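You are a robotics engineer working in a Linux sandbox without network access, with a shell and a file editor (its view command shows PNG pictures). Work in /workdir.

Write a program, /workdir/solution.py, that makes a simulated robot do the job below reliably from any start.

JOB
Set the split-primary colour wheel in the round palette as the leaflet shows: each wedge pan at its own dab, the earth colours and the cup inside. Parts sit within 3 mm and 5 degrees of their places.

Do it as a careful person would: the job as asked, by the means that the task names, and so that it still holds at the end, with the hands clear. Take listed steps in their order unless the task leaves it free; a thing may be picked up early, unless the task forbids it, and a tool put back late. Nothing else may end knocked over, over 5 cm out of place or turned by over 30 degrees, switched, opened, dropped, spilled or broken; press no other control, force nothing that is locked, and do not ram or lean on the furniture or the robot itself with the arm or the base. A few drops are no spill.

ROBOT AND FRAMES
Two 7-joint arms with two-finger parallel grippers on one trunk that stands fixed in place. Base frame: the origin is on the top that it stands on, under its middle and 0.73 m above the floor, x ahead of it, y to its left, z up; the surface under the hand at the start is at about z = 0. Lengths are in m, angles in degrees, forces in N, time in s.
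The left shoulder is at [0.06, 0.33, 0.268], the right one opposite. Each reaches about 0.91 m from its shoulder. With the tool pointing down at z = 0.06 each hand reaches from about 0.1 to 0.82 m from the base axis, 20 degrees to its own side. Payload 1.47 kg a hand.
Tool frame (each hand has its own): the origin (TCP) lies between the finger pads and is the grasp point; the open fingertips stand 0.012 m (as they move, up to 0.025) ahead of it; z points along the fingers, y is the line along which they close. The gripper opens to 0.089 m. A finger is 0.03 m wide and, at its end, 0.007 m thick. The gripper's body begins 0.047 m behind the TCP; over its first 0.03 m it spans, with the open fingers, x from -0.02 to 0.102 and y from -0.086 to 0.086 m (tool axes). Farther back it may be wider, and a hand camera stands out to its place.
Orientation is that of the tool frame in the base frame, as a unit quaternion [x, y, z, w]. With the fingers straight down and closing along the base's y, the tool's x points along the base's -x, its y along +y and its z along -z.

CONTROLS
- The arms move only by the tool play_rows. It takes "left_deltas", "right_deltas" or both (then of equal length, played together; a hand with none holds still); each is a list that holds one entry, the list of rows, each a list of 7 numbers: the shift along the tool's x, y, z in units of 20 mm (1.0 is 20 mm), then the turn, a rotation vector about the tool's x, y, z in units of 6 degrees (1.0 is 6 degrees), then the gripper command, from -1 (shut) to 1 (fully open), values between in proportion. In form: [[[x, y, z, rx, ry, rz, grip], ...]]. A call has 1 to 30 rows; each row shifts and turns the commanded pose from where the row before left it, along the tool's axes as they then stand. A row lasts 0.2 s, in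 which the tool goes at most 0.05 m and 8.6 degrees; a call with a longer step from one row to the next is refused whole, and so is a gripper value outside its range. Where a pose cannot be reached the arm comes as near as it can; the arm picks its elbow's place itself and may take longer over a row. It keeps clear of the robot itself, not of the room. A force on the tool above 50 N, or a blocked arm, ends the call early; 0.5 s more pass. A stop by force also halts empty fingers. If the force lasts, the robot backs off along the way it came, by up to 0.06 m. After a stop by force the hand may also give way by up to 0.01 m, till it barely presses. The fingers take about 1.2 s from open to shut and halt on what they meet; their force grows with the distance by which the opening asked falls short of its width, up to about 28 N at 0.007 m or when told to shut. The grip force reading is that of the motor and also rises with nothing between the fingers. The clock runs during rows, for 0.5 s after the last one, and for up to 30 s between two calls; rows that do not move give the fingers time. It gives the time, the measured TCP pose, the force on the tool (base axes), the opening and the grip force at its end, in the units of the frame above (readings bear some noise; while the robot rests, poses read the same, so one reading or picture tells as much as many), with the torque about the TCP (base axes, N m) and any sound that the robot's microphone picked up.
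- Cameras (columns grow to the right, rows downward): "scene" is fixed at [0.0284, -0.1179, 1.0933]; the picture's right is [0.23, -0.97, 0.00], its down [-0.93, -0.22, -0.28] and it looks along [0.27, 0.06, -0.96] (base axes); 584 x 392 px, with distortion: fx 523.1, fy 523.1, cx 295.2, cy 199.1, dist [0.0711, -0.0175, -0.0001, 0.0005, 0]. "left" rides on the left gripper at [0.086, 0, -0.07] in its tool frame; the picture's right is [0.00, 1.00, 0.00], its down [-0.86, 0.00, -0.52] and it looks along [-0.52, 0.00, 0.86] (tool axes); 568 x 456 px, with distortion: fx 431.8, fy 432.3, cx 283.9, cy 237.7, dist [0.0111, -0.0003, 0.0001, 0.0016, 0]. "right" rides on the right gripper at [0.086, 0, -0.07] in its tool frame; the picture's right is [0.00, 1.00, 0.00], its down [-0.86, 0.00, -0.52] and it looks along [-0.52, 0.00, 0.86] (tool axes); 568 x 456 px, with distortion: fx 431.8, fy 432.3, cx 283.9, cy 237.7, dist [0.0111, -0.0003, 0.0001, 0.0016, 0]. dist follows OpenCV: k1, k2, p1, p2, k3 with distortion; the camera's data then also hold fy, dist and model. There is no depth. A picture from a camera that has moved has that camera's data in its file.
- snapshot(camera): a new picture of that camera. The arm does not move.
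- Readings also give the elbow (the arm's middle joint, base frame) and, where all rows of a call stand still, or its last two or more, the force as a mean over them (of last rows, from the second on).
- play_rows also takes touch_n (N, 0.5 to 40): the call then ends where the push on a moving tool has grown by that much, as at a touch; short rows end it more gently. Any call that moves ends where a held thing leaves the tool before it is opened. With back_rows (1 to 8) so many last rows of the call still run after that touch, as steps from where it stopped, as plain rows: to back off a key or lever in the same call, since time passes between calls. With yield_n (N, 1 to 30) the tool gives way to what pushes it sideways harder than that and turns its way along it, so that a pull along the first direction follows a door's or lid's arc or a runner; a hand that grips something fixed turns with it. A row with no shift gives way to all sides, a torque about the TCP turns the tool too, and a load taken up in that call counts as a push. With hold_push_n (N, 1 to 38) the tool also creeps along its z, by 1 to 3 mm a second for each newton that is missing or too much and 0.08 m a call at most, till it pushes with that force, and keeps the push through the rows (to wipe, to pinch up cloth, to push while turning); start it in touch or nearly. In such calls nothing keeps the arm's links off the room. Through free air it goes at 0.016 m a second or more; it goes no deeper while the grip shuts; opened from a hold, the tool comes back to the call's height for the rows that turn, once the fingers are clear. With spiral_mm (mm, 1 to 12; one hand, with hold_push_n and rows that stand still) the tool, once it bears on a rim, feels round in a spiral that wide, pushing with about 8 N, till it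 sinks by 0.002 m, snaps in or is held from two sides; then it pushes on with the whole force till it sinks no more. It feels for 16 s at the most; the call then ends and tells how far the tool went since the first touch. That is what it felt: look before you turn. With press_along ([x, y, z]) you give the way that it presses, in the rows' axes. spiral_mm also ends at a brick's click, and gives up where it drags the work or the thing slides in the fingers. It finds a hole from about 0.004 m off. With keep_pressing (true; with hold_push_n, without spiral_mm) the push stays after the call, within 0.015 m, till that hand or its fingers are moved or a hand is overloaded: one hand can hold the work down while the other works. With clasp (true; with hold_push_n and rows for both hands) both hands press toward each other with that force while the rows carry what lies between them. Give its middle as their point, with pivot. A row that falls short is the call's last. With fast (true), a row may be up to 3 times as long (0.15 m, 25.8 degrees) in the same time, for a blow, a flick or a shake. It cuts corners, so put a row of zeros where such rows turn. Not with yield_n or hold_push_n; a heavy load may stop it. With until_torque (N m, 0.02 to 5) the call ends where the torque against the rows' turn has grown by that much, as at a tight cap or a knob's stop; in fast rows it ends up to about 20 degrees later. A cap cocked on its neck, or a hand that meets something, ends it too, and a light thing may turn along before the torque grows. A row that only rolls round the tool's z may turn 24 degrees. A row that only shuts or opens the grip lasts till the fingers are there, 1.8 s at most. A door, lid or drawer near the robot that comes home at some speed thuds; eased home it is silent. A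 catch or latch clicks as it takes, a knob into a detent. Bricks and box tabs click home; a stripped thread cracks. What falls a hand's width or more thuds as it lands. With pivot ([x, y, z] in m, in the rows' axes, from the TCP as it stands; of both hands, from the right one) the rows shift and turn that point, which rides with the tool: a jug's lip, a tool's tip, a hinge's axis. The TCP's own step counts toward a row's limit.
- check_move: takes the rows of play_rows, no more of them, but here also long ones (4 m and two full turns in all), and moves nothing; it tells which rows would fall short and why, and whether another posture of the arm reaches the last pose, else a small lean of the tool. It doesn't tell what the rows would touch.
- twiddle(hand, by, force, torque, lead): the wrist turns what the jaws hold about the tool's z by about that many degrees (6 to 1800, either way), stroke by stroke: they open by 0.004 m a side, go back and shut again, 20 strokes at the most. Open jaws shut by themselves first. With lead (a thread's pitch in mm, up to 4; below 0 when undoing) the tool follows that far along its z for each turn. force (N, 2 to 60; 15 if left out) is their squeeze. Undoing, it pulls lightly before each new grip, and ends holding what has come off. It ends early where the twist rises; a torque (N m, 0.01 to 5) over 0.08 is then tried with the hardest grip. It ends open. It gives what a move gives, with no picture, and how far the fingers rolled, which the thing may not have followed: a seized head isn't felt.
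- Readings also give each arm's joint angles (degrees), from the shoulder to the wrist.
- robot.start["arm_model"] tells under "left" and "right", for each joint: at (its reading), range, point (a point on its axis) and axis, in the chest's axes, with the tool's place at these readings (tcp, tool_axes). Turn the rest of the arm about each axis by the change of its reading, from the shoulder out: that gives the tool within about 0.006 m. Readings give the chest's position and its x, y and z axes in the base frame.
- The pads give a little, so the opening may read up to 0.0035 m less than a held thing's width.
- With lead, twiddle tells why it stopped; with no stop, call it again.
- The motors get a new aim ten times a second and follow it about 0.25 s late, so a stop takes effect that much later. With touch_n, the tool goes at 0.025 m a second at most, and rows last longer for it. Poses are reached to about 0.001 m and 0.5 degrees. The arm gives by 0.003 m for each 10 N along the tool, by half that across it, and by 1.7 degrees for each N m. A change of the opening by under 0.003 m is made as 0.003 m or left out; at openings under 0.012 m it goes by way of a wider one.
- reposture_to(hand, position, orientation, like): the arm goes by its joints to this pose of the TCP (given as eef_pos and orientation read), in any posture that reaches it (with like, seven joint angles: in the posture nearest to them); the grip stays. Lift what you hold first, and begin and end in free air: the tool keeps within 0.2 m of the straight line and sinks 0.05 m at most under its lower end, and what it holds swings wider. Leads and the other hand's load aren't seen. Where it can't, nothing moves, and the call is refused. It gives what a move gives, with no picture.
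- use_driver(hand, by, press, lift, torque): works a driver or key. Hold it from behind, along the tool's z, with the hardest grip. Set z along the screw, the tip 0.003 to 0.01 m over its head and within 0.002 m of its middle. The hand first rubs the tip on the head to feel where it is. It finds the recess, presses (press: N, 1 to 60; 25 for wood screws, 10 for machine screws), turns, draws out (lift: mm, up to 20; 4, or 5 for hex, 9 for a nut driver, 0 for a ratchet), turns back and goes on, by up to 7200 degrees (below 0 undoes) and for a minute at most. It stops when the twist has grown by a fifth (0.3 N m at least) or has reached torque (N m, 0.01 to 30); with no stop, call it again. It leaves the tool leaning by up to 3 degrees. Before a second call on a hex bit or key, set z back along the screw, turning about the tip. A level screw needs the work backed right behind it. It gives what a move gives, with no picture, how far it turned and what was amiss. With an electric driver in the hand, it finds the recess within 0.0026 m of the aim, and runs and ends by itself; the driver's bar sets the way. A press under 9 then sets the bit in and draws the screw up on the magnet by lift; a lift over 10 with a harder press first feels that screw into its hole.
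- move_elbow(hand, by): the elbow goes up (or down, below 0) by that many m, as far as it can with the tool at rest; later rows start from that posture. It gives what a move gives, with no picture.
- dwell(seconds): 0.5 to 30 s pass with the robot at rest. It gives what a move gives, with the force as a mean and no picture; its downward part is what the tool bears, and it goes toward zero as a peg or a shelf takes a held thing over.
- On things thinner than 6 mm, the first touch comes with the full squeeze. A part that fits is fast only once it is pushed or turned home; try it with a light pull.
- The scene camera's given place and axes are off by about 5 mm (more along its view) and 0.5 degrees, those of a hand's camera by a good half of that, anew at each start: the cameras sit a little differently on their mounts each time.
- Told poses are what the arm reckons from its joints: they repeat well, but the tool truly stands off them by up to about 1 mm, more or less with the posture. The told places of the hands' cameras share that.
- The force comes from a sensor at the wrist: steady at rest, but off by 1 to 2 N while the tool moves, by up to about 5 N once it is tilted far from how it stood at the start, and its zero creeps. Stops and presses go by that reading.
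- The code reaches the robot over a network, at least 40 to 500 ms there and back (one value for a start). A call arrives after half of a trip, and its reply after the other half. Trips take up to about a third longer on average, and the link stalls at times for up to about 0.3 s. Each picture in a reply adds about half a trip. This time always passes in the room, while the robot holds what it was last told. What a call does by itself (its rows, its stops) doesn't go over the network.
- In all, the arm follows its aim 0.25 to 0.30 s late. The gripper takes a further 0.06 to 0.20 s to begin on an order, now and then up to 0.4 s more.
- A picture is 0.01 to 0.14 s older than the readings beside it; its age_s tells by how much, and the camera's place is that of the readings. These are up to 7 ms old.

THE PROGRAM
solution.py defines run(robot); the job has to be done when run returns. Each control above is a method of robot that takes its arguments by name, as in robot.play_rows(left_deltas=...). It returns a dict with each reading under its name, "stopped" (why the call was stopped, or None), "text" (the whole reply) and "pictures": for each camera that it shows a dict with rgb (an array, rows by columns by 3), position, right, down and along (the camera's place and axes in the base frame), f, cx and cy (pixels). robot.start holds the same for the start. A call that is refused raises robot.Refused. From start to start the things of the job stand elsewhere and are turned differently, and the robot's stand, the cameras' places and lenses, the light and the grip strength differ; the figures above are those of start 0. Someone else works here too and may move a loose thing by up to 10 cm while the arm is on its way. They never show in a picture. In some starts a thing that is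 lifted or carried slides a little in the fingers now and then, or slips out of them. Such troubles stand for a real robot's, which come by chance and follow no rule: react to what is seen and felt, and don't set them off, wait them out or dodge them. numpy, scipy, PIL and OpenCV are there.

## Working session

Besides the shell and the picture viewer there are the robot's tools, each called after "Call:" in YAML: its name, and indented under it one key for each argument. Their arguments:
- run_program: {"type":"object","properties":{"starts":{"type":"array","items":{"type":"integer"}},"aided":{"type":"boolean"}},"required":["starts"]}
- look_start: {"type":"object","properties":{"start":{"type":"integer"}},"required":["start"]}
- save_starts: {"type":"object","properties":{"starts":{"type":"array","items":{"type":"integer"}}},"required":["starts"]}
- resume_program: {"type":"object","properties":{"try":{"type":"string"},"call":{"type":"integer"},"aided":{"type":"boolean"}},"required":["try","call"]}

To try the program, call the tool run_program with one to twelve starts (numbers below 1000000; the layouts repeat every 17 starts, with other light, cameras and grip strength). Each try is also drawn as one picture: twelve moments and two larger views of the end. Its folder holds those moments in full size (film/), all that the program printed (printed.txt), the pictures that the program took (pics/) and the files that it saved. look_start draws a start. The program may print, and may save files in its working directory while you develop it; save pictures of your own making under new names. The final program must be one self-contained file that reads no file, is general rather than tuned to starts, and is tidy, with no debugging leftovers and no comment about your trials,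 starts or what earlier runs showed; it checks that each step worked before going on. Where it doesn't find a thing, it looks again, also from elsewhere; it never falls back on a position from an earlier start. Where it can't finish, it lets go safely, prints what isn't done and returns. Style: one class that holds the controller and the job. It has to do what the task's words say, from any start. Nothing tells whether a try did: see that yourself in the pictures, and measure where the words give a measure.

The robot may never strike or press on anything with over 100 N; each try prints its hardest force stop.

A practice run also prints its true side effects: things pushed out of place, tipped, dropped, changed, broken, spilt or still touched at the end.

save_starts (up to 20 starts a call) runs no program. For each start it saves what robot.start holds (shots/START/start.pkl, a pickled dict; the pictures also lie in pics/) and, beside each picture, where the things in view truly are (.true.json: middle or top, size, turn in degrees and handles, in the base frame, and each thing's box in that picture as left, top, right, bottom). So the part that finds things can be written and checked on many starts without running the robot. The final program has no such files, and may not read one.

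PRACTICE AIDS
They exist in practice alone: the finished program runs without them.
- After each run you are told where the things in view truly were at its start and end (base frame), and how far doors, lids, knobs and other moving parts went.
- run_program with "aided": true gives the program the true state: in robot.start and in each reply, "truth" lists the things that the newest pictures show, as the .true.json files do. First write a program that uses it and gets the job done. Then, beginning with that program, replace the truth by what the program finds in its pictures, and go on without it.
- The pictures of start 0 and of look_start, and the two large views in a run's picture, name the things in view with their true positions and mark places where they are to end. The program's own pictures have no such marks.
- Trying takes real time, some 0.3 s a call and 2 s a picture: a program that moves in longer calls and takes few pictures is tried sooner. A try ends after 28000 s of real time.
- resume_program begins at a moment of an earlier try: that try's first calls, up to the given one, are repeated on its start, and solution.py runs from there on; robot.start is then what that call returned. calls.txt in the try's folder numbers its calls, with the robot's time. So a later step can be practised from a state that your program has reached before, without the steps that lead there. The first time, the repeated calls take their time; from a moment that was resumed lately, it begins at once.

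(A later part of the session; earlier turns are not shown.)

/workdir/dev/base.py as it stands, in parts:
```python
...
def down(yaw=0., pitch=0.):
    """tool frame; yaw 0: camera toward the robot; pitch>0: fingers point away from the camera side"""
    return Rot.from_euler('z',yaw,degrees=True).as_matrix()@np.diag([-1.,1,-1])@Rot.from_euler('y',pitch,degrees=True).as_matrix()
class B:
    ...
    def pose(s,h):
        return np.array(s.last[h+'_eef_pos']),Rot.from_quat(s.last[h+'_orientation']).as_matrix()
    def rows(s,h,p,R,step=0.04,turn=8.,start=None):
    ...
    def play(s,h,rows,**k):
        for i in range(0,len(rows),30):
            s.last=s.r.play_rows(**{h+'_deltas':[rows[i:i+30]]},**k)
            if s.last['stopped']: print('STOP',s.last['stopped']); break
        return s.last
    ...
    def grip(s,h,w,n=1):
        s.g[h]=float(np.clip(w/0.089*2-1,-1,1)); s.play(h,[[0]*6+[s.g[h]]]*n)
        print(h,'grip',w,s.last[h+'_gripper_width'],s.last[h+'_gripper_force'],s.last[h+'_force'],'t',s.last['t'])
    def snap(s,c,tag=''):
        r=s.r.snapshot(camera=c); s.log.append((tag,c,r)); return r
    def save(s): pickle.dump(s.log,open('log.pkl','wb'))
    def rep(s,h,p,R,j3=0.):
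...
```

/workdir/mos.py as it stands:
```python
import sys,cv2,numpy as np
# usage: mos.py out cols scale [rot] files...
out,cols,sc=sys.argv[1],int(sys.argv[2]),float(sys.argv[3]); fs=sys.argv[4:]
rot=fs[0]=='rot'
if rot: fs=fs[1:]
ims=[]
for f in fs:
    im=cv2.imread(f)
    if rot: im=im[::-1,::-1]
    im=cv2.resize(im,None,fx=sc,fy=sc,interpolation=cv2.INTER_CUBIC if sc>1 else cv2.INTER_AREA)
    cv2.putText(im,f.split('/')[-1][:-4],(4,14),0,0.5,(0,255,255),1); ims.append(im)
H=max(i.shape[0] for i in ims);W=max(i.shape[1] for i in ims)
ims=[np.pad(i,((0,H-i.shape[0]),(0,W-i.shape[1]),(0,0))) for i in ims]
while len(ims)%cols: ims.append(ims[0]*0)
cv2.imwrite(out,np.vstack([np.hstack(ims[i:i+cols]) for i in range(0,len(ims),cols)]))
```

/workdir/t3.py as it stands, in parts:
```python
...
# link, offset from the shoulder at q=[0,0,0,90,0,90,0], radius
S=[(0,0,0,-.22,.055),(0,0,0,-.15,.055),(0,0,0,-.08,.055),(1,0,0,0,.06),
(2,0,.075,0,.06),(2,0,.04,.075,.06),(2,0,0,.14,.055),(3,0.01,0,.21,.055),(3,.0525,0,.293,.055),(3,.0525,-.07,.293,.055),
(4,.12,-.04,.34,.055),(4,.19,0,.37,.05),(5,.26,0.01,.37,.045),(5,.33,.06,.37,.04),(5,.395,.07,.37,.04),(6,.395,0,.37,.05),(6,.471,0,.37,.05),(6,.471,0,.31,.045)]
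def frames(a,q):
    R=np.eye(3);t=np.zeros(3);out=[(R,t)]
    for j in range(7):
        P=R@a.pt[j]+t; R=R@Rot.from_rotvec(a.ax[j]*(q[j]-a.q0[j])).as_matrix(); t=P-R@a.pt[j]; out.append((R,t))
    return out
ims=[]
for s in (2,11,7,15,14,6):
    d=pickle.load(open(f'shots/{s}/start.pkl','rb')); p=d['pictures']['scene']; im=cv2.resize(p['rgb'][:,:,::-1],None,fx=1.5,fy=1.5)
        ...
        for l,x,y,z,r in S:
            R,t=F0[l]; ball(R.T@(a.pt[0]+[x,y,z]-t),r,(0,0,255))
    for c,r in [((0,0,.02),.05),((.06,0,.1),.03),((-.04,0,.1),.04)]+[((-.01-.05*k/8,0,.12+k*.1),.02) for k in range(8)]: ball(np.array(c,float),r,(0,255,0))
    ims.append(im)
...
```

View /workdir/v/a.png

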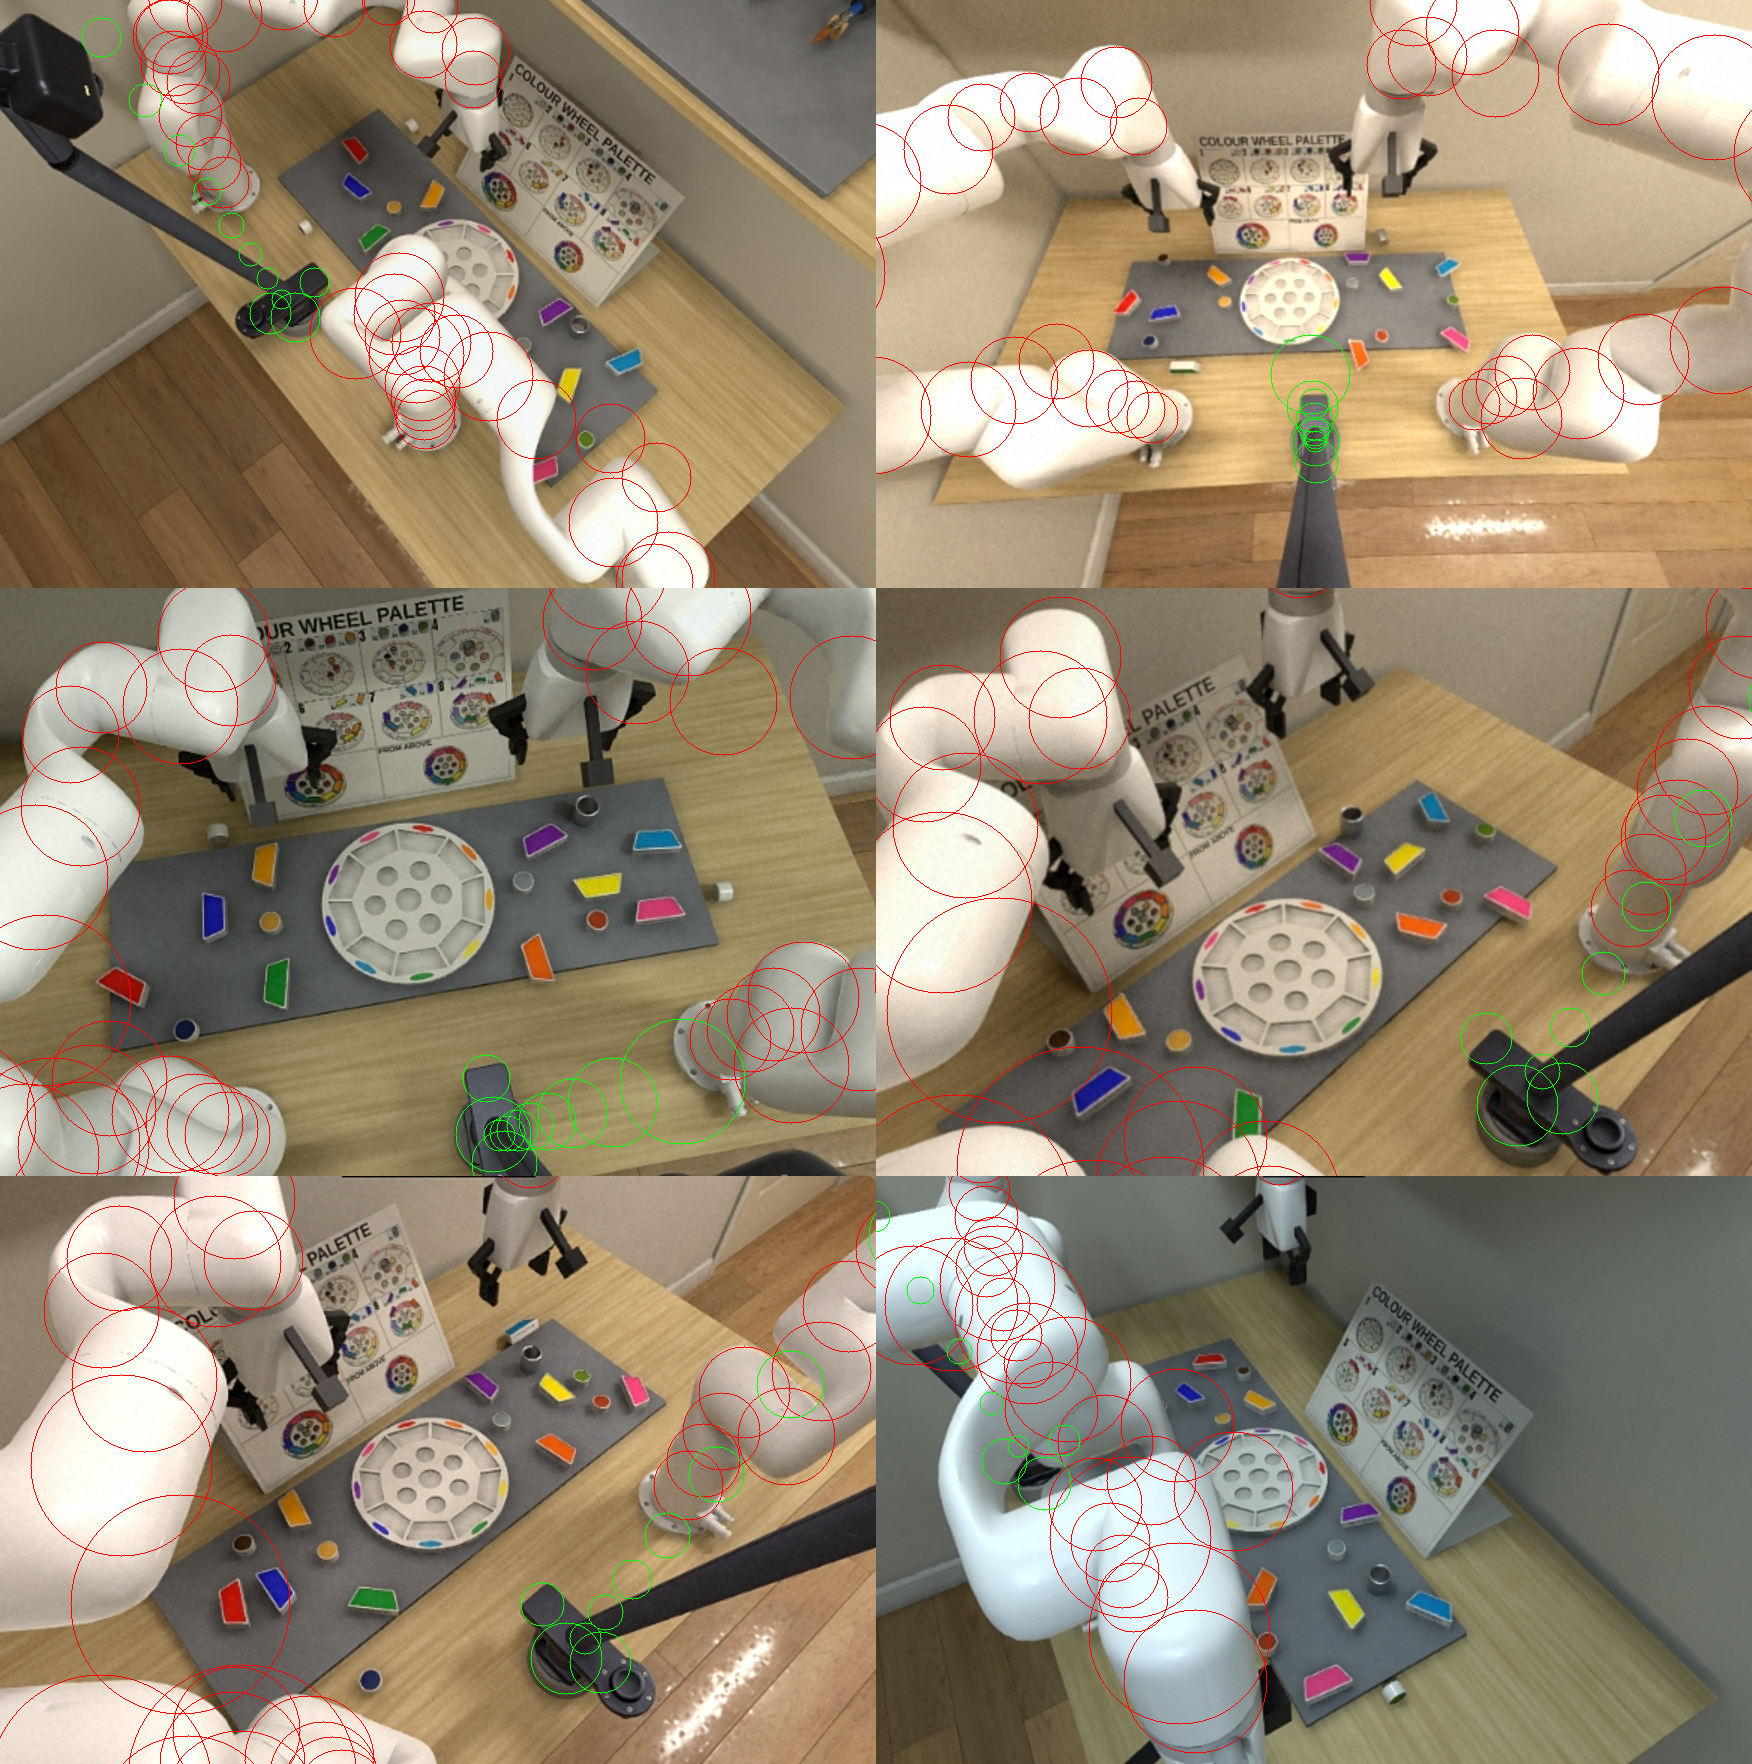

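```bash
cd /workdir; python3 - <<'E'
s=open('t3.py').read()
a=s.index('S=[');b=s.index('def frames')
s=s[:a]+'''S=[(0,0,0,-.22,.055),(0,0,0,-.15,.055),(0,0,0,-.08,.055),(1,0,0,0,.06),
(2,0,-.075,0,.06),(2,0,-.04,.075,.06),(2,0,0,.14,.055),(3,0.01,0,.21,.055),(3,.0525,0,.293,.055),(3,.0525,.07,.293,.055),
(4,.12,.04,.34,.055),(4,.19,0,.37,.05),(5,.26,0.01,.37,.045),(5,.33,.06,.37,.04),(5,.395,.06,.37,.04),(6,.395,0,.37,.05),(6,.471,0,.37,.05),(6,.471,0,.31,.045)]
'''+s[b:]
s=s.replace("a.pt[0]+[x,y,z]","a.pt[0]+[x,y*(1 if h=='left' else -1),z]").replace("(2,11,7,15,14,6)","(2,11,1,9,14,6)").replace("-.01-.05*k/8","-.0-.2*k/8")
s=s[:s.index('def tri')]
open('t3.py','w').write(s)
E
python3 t3.py
```

```text
(no output)
```

View /workdir/v/a.png

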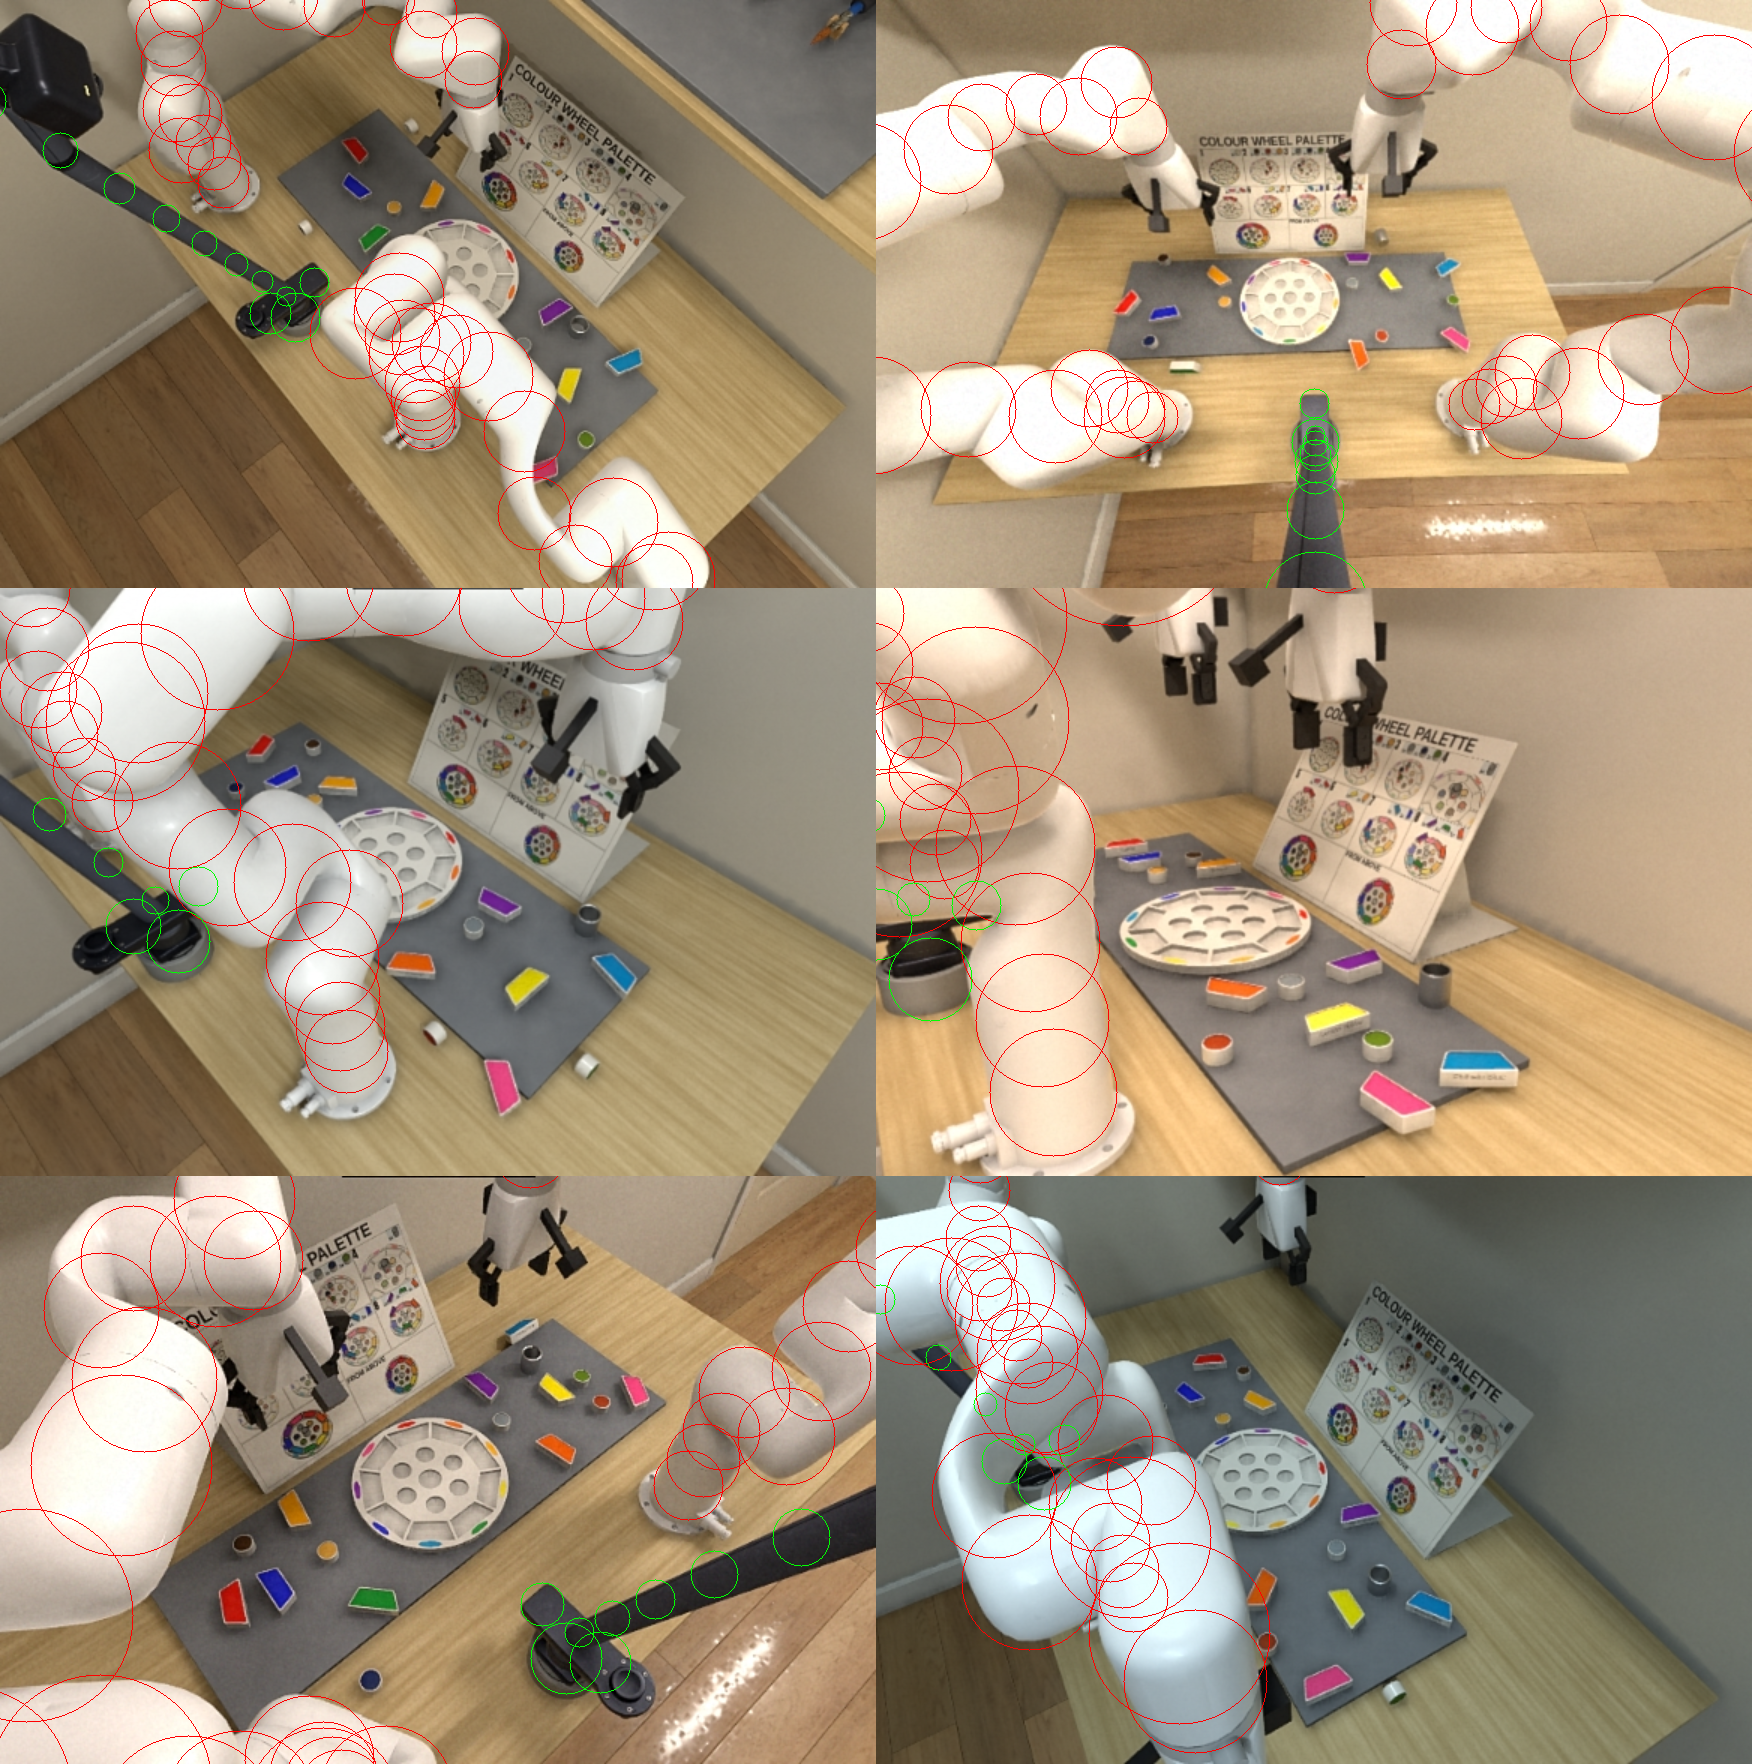

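```bash
cd /workdir; cat dev/kin.py dev/base.py > solution.py; cat >> solution.py <<'E'
def run(robot):
    b=B(robot); h='right'
    b.rep('left',[0.33,0.36,0.30],down(90))
    b.rep(h,[0.33,-0.35,0.40],down(70,-80)); b.snap(h,'shelf')
    def mv(d,n=1,still=1,**k):
        p,R=b.pose(h); b.play(h,[[*(R.T@np.array(d)/n/.02).tolist(),0,0,0,b.g[h]]]*n+[[0]*6+[b.g[h]]]*still,**k)
        print('  mv',np.array(d)*1000,'got',((b.pose(h)[0]-p)*1000).round(1),b.last[h+'_eef_pos'],b.last[h+'_orientation'],b.last[h+'_force'],b.last[h+'_gripper_width'],b.last['t'])
    def pol(r,a): return [.34+r*np.cos(np.radians(a)),-.045+r*np.sin(np.radians(a))]
    for nm,p,z,y0,g,y1,w,off in(('grey',[.39,-.208],.047,180,pol(.049,30),180,.030,0),('cup',[.435,-.363],.062,180,pol(0,0),180,.036,0),('lemon',[.34,-.333],.047,178,pol(.0945,220),130,.031,0),('sap',[.34,-.383],.047,180,pol(.049,150),180,.030,.002)):
        b.rep(h,p+[.11],down(y0)); b.grip(h,w+.012); b.snap(h,nm+' hover')
        mv(np.array(p+[z])-b.pose(h)[0],4); b.snap(h,nm+' low'); b.grip(h,w-.008); b.snap(h,nm+' shut'); mv([0,0,.05],3)
        b.rep(h,g+[z+.05],down(y1)); print(b.last[h+'_gripper_width'],b.last[h+'_gripper_force']); b.snap(h,nm+' over')
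        T=np.array([g[0]+off,g[1],z+.018]); mv(T-b.pose(h)[0],3)
        for i in range(3): mv(T-b.pose(h)[0])
        b.snap(h,nm+' near')
        mv([0,0,-.015],10,0,touch_n=4); b.snap(h,nm+' in')
        if off:
            b.play(h,[[0]*6+[b.g[h]]]*3,hold_push_n=8,spiral_mm=4); print(b.last['text'])
        b.grip(h,w+.007); mv([0,0,.06],4); b.snap(h,nm+' done')
        print([t for t in b.log[-1][2]['truth'] if nm in t['name']])
    b.rep(h,[.3,-.33,.12],down(180))
    for d in ([.0003,0,0],[.0003,0,0],[-.0003,0,0],[-.0003,0,0],[-.0003,0,0],[0,.0003,0],[0,.0003,0],[0,.0003,0],[0,-.0003,0],[0,-.0003,0],[0,-.0003,0]): mv(d)
    for yaw,pit in((180,0),(180,-15),(180,-30),(180,-45),(90,0),(135,-30)):
        for x in(.25,.22,.20,.175,.15):
            print(yaw,pit,x,robot.check_move(right_deltas=[b.rows(h,[x,-.333,.035],down(yaw,pit))])['text'][:330])
    b.save()
E
```

```text
(no output)
```

Call:
run_program:
  starts: [0]
  aided: true

```text
start 0: the program ran to its end; ended at 137 s after 126 calls; force stops 0; side effects: none; picture: runs/006_start0/film.png
truly, at the start (base frame, m): scarlet wedge pan middle [0.308, 0.327, 0.022], turned -118.0 degrees; mixed orange wedge pan middle [0.214, -0.239, 0.022], turned -82.0 degrees; gamboge wedge pan middle [0.452, 0.162, 0.022], turned -71.0 degrees; lemon yellow wedge pan middle [0.34, -0.333, 0.022], turned 178.0 degrees; mixed green wedge pan middle [0.245, 0.19, 0.022], turned -112.0 degrees; phthalo blue wedge pan middle [0.416, -0.49, 0.015], turned -179.0 degrees; ultramarine wedge pan middle [0.34, 0.227, 0.022], turned -52.0 degrees; mixed violet wedge pan middle [0.459, -0.236, 0.022], turned -63.0 degrees; permanent rose wedge pan middle [0.309, -0.467, 0.022], turned -171.0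 degrees; yellow ochre round pan middle [0.34, 0.155, 0.022], turned -90.0 degrees; red sienna round pan middle [0.175, -0.333, 0.015], turned 95.0 degrees; raw umber round pan middle [0.437, 0.293, 0.022], turned 67.0 degrees; sap green round pan middle [0.34, -0.383, 0.022], turned -111.0 degrees; indigo round pan middle [0.181, 0.238, 0.01], turned -116.0 degrees; cool grey round pan middle [0.39, -0.208, 0.022], turned 148.0 degrees; steel dipper cup middle [0.435, -0.363, 0.032], turned -90.0 degrees
truly, at the end (base frame, m): scarlet wedge pan middle [0.308, 0.327, 0.022], turned -118.0 degrees; mixed orange wedge pan middle [0.214, -0.239, 0.022], turned -82.0 degrees; gamboge wedge pan middle [0.452, 0.162, 0.022], turned -71.0 degrees; lemon yellow wedge pan middle [0.268, -0.106, 0.03], turned 130.0 degrees; mixed green wedge pan middle [0.245, 0.19, 0.022], turned -112.0 degrees; phthalo blue wedge pan middle [0.416, -0.49, 0.015], turned -179.0 degrees; ultramarine wedge pan middle [0.34, 0.227, 0.022], turned -52.0 degrees; mixed violet wedge pan middle [0.459, -0.236, 0.022], turned -63.0 degrees; permanent rose wedge pan middle [0.309, -0.467, 0.022], turned -171.0 degrees; yellow ochre round pan middle [0.34, 0.155, 0.022], turned -90.0 degrees; red sienna round pan middle [0.175, -0.333, 0.015], turned 95.0 degrees; raw umber round pan middle [0.437, 0.293, 0.022], turned 67.0 degrees; sap green round pan middle [0.343, -0.395, 0.022], turned -119.0 degrees; indigo round pan middle [0.181, 0.238, 0.01], turned -116.0 degrees; cool grey round pan middle [0.382, -0.02, 0.03], turned 148.0 degrees; steel dipper cup middle [0.395, -0.388, 0.03], turned 49.0 degrees
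0.0 degrees; no clear posture reaches the last pose from here; it does with the tool turned by [-11.0, 11.0, 0.0] degrees about the base axes)
180 0 0.15 right hand would fall short: row 3, 4, 5 (row 3: joint 2, 4 at its end (1 is at the shoulder); short by 0.009 m and 0.0 degrees; no clear posture reaches the last pose from here)
180 -15 0.25 every row is in reach
180 -15 0.22 every row is in reach
180 -15 0.2 every row is in reach
180 -15 0.175 every row is in reach
180 -15 0.15 right hand would fall short: row 5 (row 5: joint 4 at its end (1 is at the shoulder); short by 0.02 m and 2.0 degrees; no clear posture reaches the last pose from here)
180 -30 0.25 every row is in reach
180 -30 0.22 every row is in reach
180 -30 0.2 every row is in reach
180 -30 0.175 every row is in reach
180 -30 0.15 right hand would fall short: row 5 (row 5: the arm would meet the robot's body; short by 0.017 m and 3.0 degrees; no clear posture reaches the last pose from here)
180 -45 0.25 every row is in reach
180 -45 0.22 every row is in reach
180 -45 0.2 every row is in reach
180 -45 0.175 every row is in reach
180 -45 0.15 right hand would fall short: row 6 (row 6: the arm would meet the robot's body; short by 0.023 m and 6.0 degrees; no clear posture reaches the last pose from here)
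90 0 0.25 every row is in reach
90 0 0.22 right hand would fall short: row 11, 12 (row 11: joint 2, 4 at its end (1 is at the shoulder); short by 0.005 m and 3.0 degrees; another posture of the arm reaches the last pose)
90 0 0.2 right hand would fall short: row 10, 11, 12 (row 10: joint 2, 4 at its end (1 is at the shoulder); short by 0.012 m and 7.0 degrees; no clear posture reaches the last pose from here; it does with the tool turned by [0.0, 15.0, 0.0] degrees about the base axes)
90 0 0.175 right hand would fall short: row 8, 9, 10, 11, 12 (row 8: joint 2, 4 at its end (1 is at the shoulder); short by 0.006 m and 3.0 degrees; no clear posture reaches the last pose from here)
90 0 0.15 right hand would fall short: row 7, 8, 9, 10, 11, 12 (row 7: joint 2, 4 at its end (1 is at the shoulder); short by 0.006 m and 3.0 degrees; no clear posture reaches the last pose from here)
135 -30 0.25 every row is in reach
135 -30 0.22 every row is in reach
135 -30 0.2 every row is in reach
135 -30 0.175 every row is in reach
135 -30 0.15 right hand would fall short: row 6, 7 (row 6: the arm would meet the robot's body; short by 0.008 m and 2.0 degrees; no clear posture reaches the last pose from here)
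```

```bash
cd /workdir; cut -c1-330 runs/006_start0/printed.txt; P=runs/006_start0/pics; python3 mos.py v/a.png 3 1.1 $(ls $P/*_right.png | sed -n '2p;7,8p;14,15p;21,23p;30p')
```

```text
left rep [0.33 0.36 0.3 ] err [-0.4 -0.1 -0.1] 0.14 [ -6. -41.   0. 140.   0.  81. -96.] dq 0.5 travel 46.0 dt 1.9 real 1.2 None
right rep [ 0.33 -0.35  0.4 ] err [ 0.   0.1 -0.2] 0.25 [-59. -28.   0. 141.  62. 120.  55.] dq 2.8 travel 194.0 dt 4.7 real 2.3 None
right rep [ 0.39  -0.208  0.11 ] err [-0.3  1.   0. ] 0.16 [ 20. -11.   0. 151.   0.  41.  20.] dq 0.2 travel 78.0 dt 2.7 real 1.2 None
right grip 0.041999999999999996 0.0417 0.0 [0.0, 0.0, -0.1] t 11.0
  mv [  0.2  -0.1 -62.7] got [  0.4  -0.1 -62.3] [0.3902, -0.208, 0.0474] [1.0, 0.001, 0.001, 0.0] [0.1, 0.1, -0.1] 0.0417 12.9
right grip 0.022 0.0297 27.4 [0.0, -0.1, 0.1] t 15.2
  mv [ 0.  0. 50.] got [-0.6 -0.1 49.7] [0.3896, -0.2081, 0.0973] [1.0, 0.001, 0.001, 0.0] [0.0, 0.0, -0.3] 0.0297 16.9
right rep [ 0.382 -0.02   0.097] err [-0.1  1.4  0.2] 0.26 [ 44.   7.   0. 132.  -0.  41.  44.] dq 0.5 travel 24.0 dt 1.4 real 1.4 None
0.0297 27.5
  mv [  0.13524479  -1.4        -32.2       ] got [  0.5  -3.5 -32.1] [0.3828, -0.0226, 0.0651] [1.0, 0.001, 0.001, 0.0] [-0.1, 0.0, -0.2] 0.0297 20.1
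  mv [-0.36475521  2.1        -0.1       ] got [-0.8  3.2  0.1] [0.382, -0.0194, 0.0652] [1.0, 0.001, 0.001, 0.0] [-0.1, 0.0, -0.3] 0.0297 21.1
  mv [ 0.43524479 -1.1        -0.2       ] got [ 0.5 -1.9 -0.4] [0.3825, -0.0213, 0.0648] [1.0, 0.001, 0.001, 0.0] [-0.1, -0.1, -0.3] 0.0297 22.2
  mv [-0.06475521  0.8         0.2       ] got [-0.4  1.  -0.1] [0.3821, -0.0203, 0.0647] [1.0, 0.001, 0.001, 0.0] [0.1, 0.0, -0.2] 0.0297 23.3
STOP stopped in row 8 (right hand): the force on the tool changed by as much as was asked; the commanded pose now lies on the row's line, as far along as the tool got
  mv [  0.   0. -15.] got [ 0.4  0.2 -9.3] [0.3825, -0.0201, 0.0554] [1.0, 0.001, 0.001, 0.0] [0.2, 0.1, 0.3] 0.0297 25.9
right grip 0.037 0.0372 0.0 [0.0, -0.1, 0.1] t 27.2
  mv [ 0.  0. 60.] got [-0.4 -0.2 60.1] [0.382, -0.0204, 0.1154] [1.0, 0.001, 0.001, 0.0] [0.0, 0.1, -0.2] 0.0372 29.0
[{'name': 'cool grey round pan', 'centre': [0.382, -0.02, 0.03], 'size': [0.03, 0.03, 0.02], 'yaw': 148.0, 'tilt': 0, 'foot_top_z': [0.02, 0.04]}]
right rep [ 0.435 -0.363  0.11 ] err [ 0.5  1.2 -0.2] 0.16 [ -5.  -7.   0. 146.   0.  41.  -5.] dq 2.3 travel 49.0 dt 2.9 real 2.2 None
right grip 0.048 0.0483 0.1 [-0.1, 0.0, -0.1] t 34.0
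  mv [  0.3   0.1 -47.9] got [  0.5   0.  -48.1] [0.4352, -0.3631, 0.0618] [1.0, 0.001, 0.001, 0.0] [0.2, 0.1, 0.0] 0.0483 35.9
right grip 0.027999999999999997 0.0285 0.1 [0.0, 0.0, 0.2] t 37.4
  mv [ 0.  0. 50.] got [ 0.2  0.  50.3] [0.4355, -0.3631, 0.1122] [1.0, 0.001, 0.001, 0.0] [-0.1, 0.0, 0.0] 0.0285 39.2
right rep [ 0.34  -0.045  0.112] err [ 0.1 -0.3  0. ] 0.16 [ 45.  -3.   0. 141.   0.  42.  46.] dq 6.1 travel 50.0 dt 2.7 real 1.8 None
0.0285 0.1
  mv [ -0.1   0.3 -32. ] got [ -0.3   0.9 -31.3] [0.3398, -0.0444, 0.0807] [1.0, 0.001, 0.001, 0.0] [-0.1, -0.1, 0.1] 0.0285 44.4
  mv [ 0.2 -0.6 -0.7] got [ 0.4 -1.  -1.6] [0.3402, -0.0454, 0.0791] [1.0, 0.001, 0.001, 0.0] [0.0, -0.1, 0.2] 0.0285 45.5
  mv [-0.2  0.4  0.9] got [-0.3  1.2  1.4] [0.3399, -0.0442, 0.0805] [1.0, 0.001, 0.001, 0.0] [0.0, 0.1, 0.1] 0.0285 46.6
  mv [ 0.1 -0.8 -0.5] got [ 0.5 -1.3 -0.1] [0.3404, -0.0455, 0.0804] [1.0, 0.001, 0.001, 0.0] [0.1, 0.1, 0.2] 0.0285 47.7
  mv [  0.   0. -15.] got [ -0.7  -0.1 -15.5] [0.3397, -0.0456, 0.0649] [1.0, 0.001, 0.0, 0.0] [0.1, -0.3, 0.1] 0.0285 50.6
right grip 0.043 0.0432 0.0 [0.1, -0.1, 0.1] t 52.1
  mv [ 0.  0. 60.] got [ 0.  -0.2 60. ] [0.3398, -0.0457, 0.1251] [1.0, 0.001, 0.001, 0.0] [0.1, -0.2, -0.1] 0.0432 53.8
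[{'name': 'steel dipper cup', 'centre': [0.368, -0.419, 0.032], 'size': [0.036, 0.036, 0.04], 'yaw': -89.0, 'tilt': 0, 'foot_top_z': [0.012, 0.052]}]
right rep [ 0.34  -0.333  0.11 ] err [ 0.  -0.3  0.3] 0.31 [ -1. -27.   0. 164.   0.  43.   1.] dq 0.5 travel 43.0 dt 2.2 real 1.2 None
right grip 0.043 0.0432 0.0 [0.2, 0.0, 0.0] t 56.9
  mv [ -0.1   0.1 -63.3] got [ -0.7   0.8 -62.7] [0.3394, -0.3323, 0.0476] [1.0, -0.015, 0.002, 0.0] [0.3, 0.0, 0.8] 0.0432 58.8
right grip 0.023 0.0309 27.8 [-0.1, -0.1, 0.1] t 60.9
  mv [ 0.  0. 50.] got [ 0.8  0.4 50.4] [0.3402, -0.3323, 0.097] [1.0, -0.019, 0.001, 0.0] [0.2, -0.1, -0.5] 0.0309 62.6
right rep [ 0.268 -0.106  0.097] err [-0.   0.4  0.1] 0.33 [ 47. -19.   0. 160.   0.  39.  97.] dq 2.6 travel 96.0 dt 2.8 real 3.0 None
0.0309 26.6
  mv [ 8.80012526e-03 -4.43429115e-01 -3.21000000e+01] got [ -0.4  -0.9 -32.1] [0.2672, -0.1062, 0.065] [0.907, -0.421, 0.002, 0.0] [0.0, 0.0, -0.6] 0.0309 67.1
  mv [0.40880013 0.45657088 0.        ] got [ 0.8  1.3 -0.4] [0.268, -0.1049, 0.0646] [0.907, -0.421, 0.002, 0.0] [0.1, -0.2, -0.5] 0.0309 68.2
  mv [-0.39119987 -0.84342912  0.4       ] got [-0.6 -1.5  0.8] [0.2674, -0.1064, 0.0654] [0.907, -0.421, 0.002, -0.001] [0.0, -0.2, -0.6] 0.0309 69.3
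  mv [ 0.20880013  0.65657088 -0.4       ] got [ 0.9  0.3 -0.3] [0.2683, -0.1061, 0.0651] [0.907, -0.421, 0.002, 0.0] [0.0, -0.3, -0.6] 0.0309 70.4
STOP stopped in row 7 (right hand): the force on the tool changed by as much as was asked; the commanded pose now lies on the row's line, as far along as the tool got
  mv [  0.   0. -15.] got [-0.8  0.5 -6.3] [0.2675, -0.1056, 0.0588] [0.907, -0.422, 0.002, 0.0] [-0.7, 0.2, -0.6] 0.0309 72.6
right grip 0.038 0.0381 0.1 [0.0, 0.0, 0.1] t 74.1
  mv [ 0.  0. 60.] got [ 0.7 -0.3 60.4] [0.2683, -0.1058, 0.1194] [0.907, -0.422, 0.002, 0.0] [0.0, -0.2, 0.0] 0.0381 75.8
[{'name': 'lemon yellow wedge pan', 'centre': [0.268, -0.106, 0.03], 'size': [0.072, 0.031, 0.02], 'yaw': 130.0, 'tilt': 0, 'foot_top_z': [0.02, 0.04]}]
right rep [ 0.34  -0.383  0.11 ] err [-0.1  0.4  0.2] 0.28 [-11. -26.   0. 163.   0.  43. -11.] dq 0.3 travel 107.0 dt 3.2 real 1.8 None
right grip 0.041999999999999996 0.042 0.0 [-0.2, 0.2, 0.1] t 80.5
  mv [  0.1  -0.4 -63.1] got [  0.5  -1.2 -62.1] [0.3404, -0.3838, 0.048] [1.0, 0.0, 0.001, 0.002] [-1.5, -0.7, 4.5] 0.0435 82.4
STOP stopped in row 1 (right hand): the held thing left the tool; the commanded pose is now the measured one
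right grip 0.022 0.024 0.2 [-0.7, -0.5, 4.3] t 85.2
  mv [ 0.  0. 50.] got [-0.4  0.5 49.9] [0.3407, -0.3837, 0.099] [1.0, 0.002, 0.0, -0.002] [0.0, 0.0, 0.3] 0.0219 87.0
right rep [ 0.298 -0.02   0.097] err [-0.3  0.   0.3] 0.16 [ 52.  -2.   0. 144.   0.  39.  53.] dq 3.6 travel 64.0 dt 2.3 real 1.4 None
0.0219 0.1
  mv [  2.26475521   0.         -32.3       ] got [  2.7   0.2 -32.5] [0.3, -0.0203, 0.0648] [1.0, 0.0, -0.001, 0.001] [0.0, 0.0, 0.1] 0.0219 91.0
  mv [-0.43524479 -0.2         0.2       ] got [0.1 0.1 0.2] [0.3001, -0.0202, 0.065] [1.0, 0.0, 0.0, 0.0] [-0.1, 0.1, 0.3] 0.0219 92.1
  mv [-0.53524479 -0.3         0.        ] got [-0.9 -0.3 -0.3] [0.2992, -0.0205, 0.0647] [1.0, 0.0, -0.001, 0.0] [-0.1, -0.1, 0.1] 0.0219 93.2
  mv [0.36475521 0.         0.3       ] got [0.1 0.  0. ] [0.2993, -0.0205, 0.0647] [1.0, 0.0, -0.001, 0.0] [0.0, 0.0, 0.2] 0.0219 94.3
STOP stopped in row 10 (right hand): the force on the tool changed by as much as was asked; the commanded pose now lies on the row's line, as far along as the tool got
  mv [  0.   0. -15.] got [  0.4   0.6 -12.4] [0.2997, -0.0199, 0.0523] [1.0, 0.0, 0.0, 0.0] [0.2, 0.0, 0.8] 0.0219 97.5
t: 115.0
left_eef_pos: [0.3297, 0.3597, 0.2999]
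left_orientation: [-0.707, 0.707, 0.0, 0.001]
left_force: [0.2, 0.0, 0.0]
left_mean force: [0.0, 0.03, 0.12]
left_torque: [0.0, 0.02, -0.01]
left_gripper_width: 0.0888
left_gripper_force: 0.0
left_joint angles: [-6.6, -41.6, 0.3, 140.4, 0.1, 81.1, -96.5]
left_elbow: [-0.0939, 0.312, 0.5221]
right_eef_pos: [0.301, -0.015, 0.0523]
right_orientation: [1.0, -0.001, 0.0, 0.0]
right_force: [-3.1, -0.4, 8.5]
right_mean force: [-2.15, -0.59, 8.23]
right_torque: [-0.02, -0.05, -0.04]
right_gripper_width: 0.0219
right_gripper_force: 0.0
right_joint angles: [48.2, 5.4, 4.3, 144.0, -0.7, 30.5, 53.2]
right_elbow: [0.1098, -0.2679, 0.5551]
right joints allow a turn about the tool's z of: [120.0, -230.0]
the right tool went since the first touch: [0.0015, 0.0049, 0.0]
chest position: [0.0001, -0.0, 0.2682]
chest axes: [[1.0, 0.0, 0.0001], [0.0, 1.0, 0.0], [-0.0001, 0.0, 1.0]]
right grip 0.037 0.0369 0.0 [0.1, -0.3, 0.2] t 116.7
  mv [ 0.  0. 60.] got [ 0.2 -0.2 57.5] [0.3012, -0.0155, 0.1097] [1.0, -0.001, -0.001, 0.0] [-0.2, 0.0, 0.0] 0.0369 118.4
[{'name': 'sap green round pan', 'centre': [0.343, -0.395, 0.022], 'size': [0.03, 0.03, 0.02], 'yaw': -119.0, 'tilt': 0, 'foot_top_z': [0.012, 0.032]}]
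right rep [ 0.3  -0.33  0.12] err [-0.6 -0.7  0.1] 0.28 [ -0. -40.   0. 170.   0.  50.  -0.] dq 0.3 travel 52.0 dt 2.2 real 1.2 None
  mv [0.3 0.  0. ] got [1.2 0.6 0.2] [0.3006, -0.3301, 0.1203] [1.0, 0.0, 0.0, -0.001] [-0.1, -0.1, 0.0] 0.0369 121.7
  mv [0.3 0.  0. ] got [-0.1  0.   0. ] [0.3005, -0.3301, 0.1203] [1.0, -0.001, 0.0, -0.001] [0.0, -0.2, 0.1] 0.0369 122.8
  mv [-0.3  0.   0. ] got [0. 0. 0.] [0.3005, -0.3301, 0.1203] [1.0, -0.001, 0.0, -0.001] [0.1, -0.2, 0.2] 0.0369 123.9
  mv [-0.3  0.   0. ] got [0. 0. 0.] [0.3005, -0.3301, 0.1203] [1.0, -0.001, 0.0, -0.001] [0.1, -0.2, 0.1] 0.0369 125.0
  mv [-0.3  0.   0. ] got [-1.1 -0.2 -0.1] [0.2994, -0.3303, 0.1202] [1.0, -0.001, 0.0, -0.001] [0.0, -0.3, 0.0] 0.0369 126.0
  mv [0.  0.3 0. ] got [ 0.   1.1 -0.2] [0.2994, -0.3292, 0.12] [1.0, 0.0, 0.0, -0.001] [0.0, -0.4, 0.0] 0.0369 127.1
  mv [0.  0.3 0. ] got [0. 0. 0.] [0.2994, -0.3292, 0.12] [1.0, -0.001, 0.0, -0.001] [0.1, -0.2, 0.1] 0.0369 128.2
  mv [0.  0.3 0. ] got [0. 0. 0.] [0.2994, -0.3292, 0.12] [1.0, -0.001, 0.0, -0.001] [0.1, -0.3, 0.1] 0.0369 129.3
  mv [ 0.  -0.3  0. ] got [0. 0. 0.] [0.2994, -0.3292, 0.12] [1.0, -0.001, 0.0, -0.001] [0.1, -0.4, 0.1] 0.0369 130.4
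  mv [ 0.  -0.3  0. ] got [0. 0. 0.] [0.2994, -0.3292, 0.12] [1.0, -0.001, 0.0, -0.001] [-0.1, -0.3, 0.0] 0.0369 131.5
  mv [ 0.  -0.3  0. ] got [0. 0. 0.] [0.2994, -0.3292, 0.12] [1.0, -0.001, 0.0, -0.001] [0.0, -0.4, 0.0] 0.0369 132.6
180 0 0.25 every row is in reach
180 0 0.22 right hand would fall short: row 3 (row 3: joint 4 at its end (1 is at the shoulder); short by 0.017 m and 0.0 degrees; another posture of the arm reaches the last pose)
180 0 0.2 right hand would fall short: row 4 (row 4: joint 2, 4 at its end (1 is at the shoulder); short by 0.034 m and 0.0 degrees; another posture of the arm reaches the last pose)
180 0 0.175 right hand would fall short: row 3, 4 (row 3: joint 2, 4 at its end (1 is at the shoulder); short by 0.018 m and 0.0 degrees; no clear posture reaches the last pose from here; it does with the tool turned by [-11.0, 11.0, 0.0] degrees about the base axes)
180 0 0.15 right hand would fall short: row 3, 4, 5 (row 3: joint 2, 4 at its end (1 is at the shoulder); short by 0.009 m and 0.0 degrees; no clear posture reaches the last pose from here)
180 -15 0.25 every row is in reach
180 -15 0.22 every row is in reach
180 -15 0.2 every row is in reach
180 -15 0.175 every row is in reach
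180 -15 0.15 right hand would fall short: row 5 (row 5: joint 4 at its end (1 is at the shoulder); short by 0.02 m and 2.0 degrees; no clear posture reaches the last pose from here)
180 -30 0.25 every row is in reach
180 -30 0.22 every row is in reach
180 -30 0.2 every row is in reach
180 -30 0.175 every row is in reach
180 -30 0.15 right hand would fall short: row 5 (row 5: the arm would meet the robot's body; short by 0.017 m and 3.0 degrees; no clear posture reaches the last pose from here)
180 -45 0.25 every row is in reach
180 -45 0.22 every row is in reach
180 -45 0.2 every row is in reach
180 -45 0.175 every row is in reach
180 -45 0.15 right hand would fall short: row 6 (row 6: the arm would meet the robot's body; short by 0.023 m and 6.0 degrees; no clear posture reaches the last pose from here)
90 0 0.25 every row is in reach
90 0 0.22 right hand would fall short: row 11, 12 (row 11: joint 2, 4 at its end (1 is at the shoulder); short by 0.005 m and 3.0 degrees; another posture of the arm reaches the last pose)
90 0 0.2 right hand would fall short: row 10, 11, 12 (row 10: joint 2, 4 at its end (1 is at the shoulder); short by 0.012 m and 7.0 degrees; no clear posture reaches the last pose from here; it does with the tool turned by [0.0, 15.0, 0.0] degrees about the base axes)
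90 0 0.175 right hand would fall short: row 8, 9, 10, 11, 12 (row 8: joint 2, 4 at its end (1 is at the shoulder); short by 0.006 m and 3.0 degrees; no clear posture reaches the last pose from here)
90 0 0.15 right hand would fall short: row 7, 8, 9, 10, 11, 12 (row 7: joint 2, 4 at its end (1 is at the shoulder); short by 0.006 m and 3.0 degrees; no clear posture reaches the last pose from here)
135 -30 0.25 every row is in reach
135 -30 0.22 every row is in reach
135 -30 0.2 every row is in reach
135 -30 0.175 every row is in reach
135 -30 0.15 right hand would fall short: row 6, 7 (row 6: the arm would meet the robot's body; short by 0.008 m and 2.0 degrees; no clear posture reaches the last pose from here)
```

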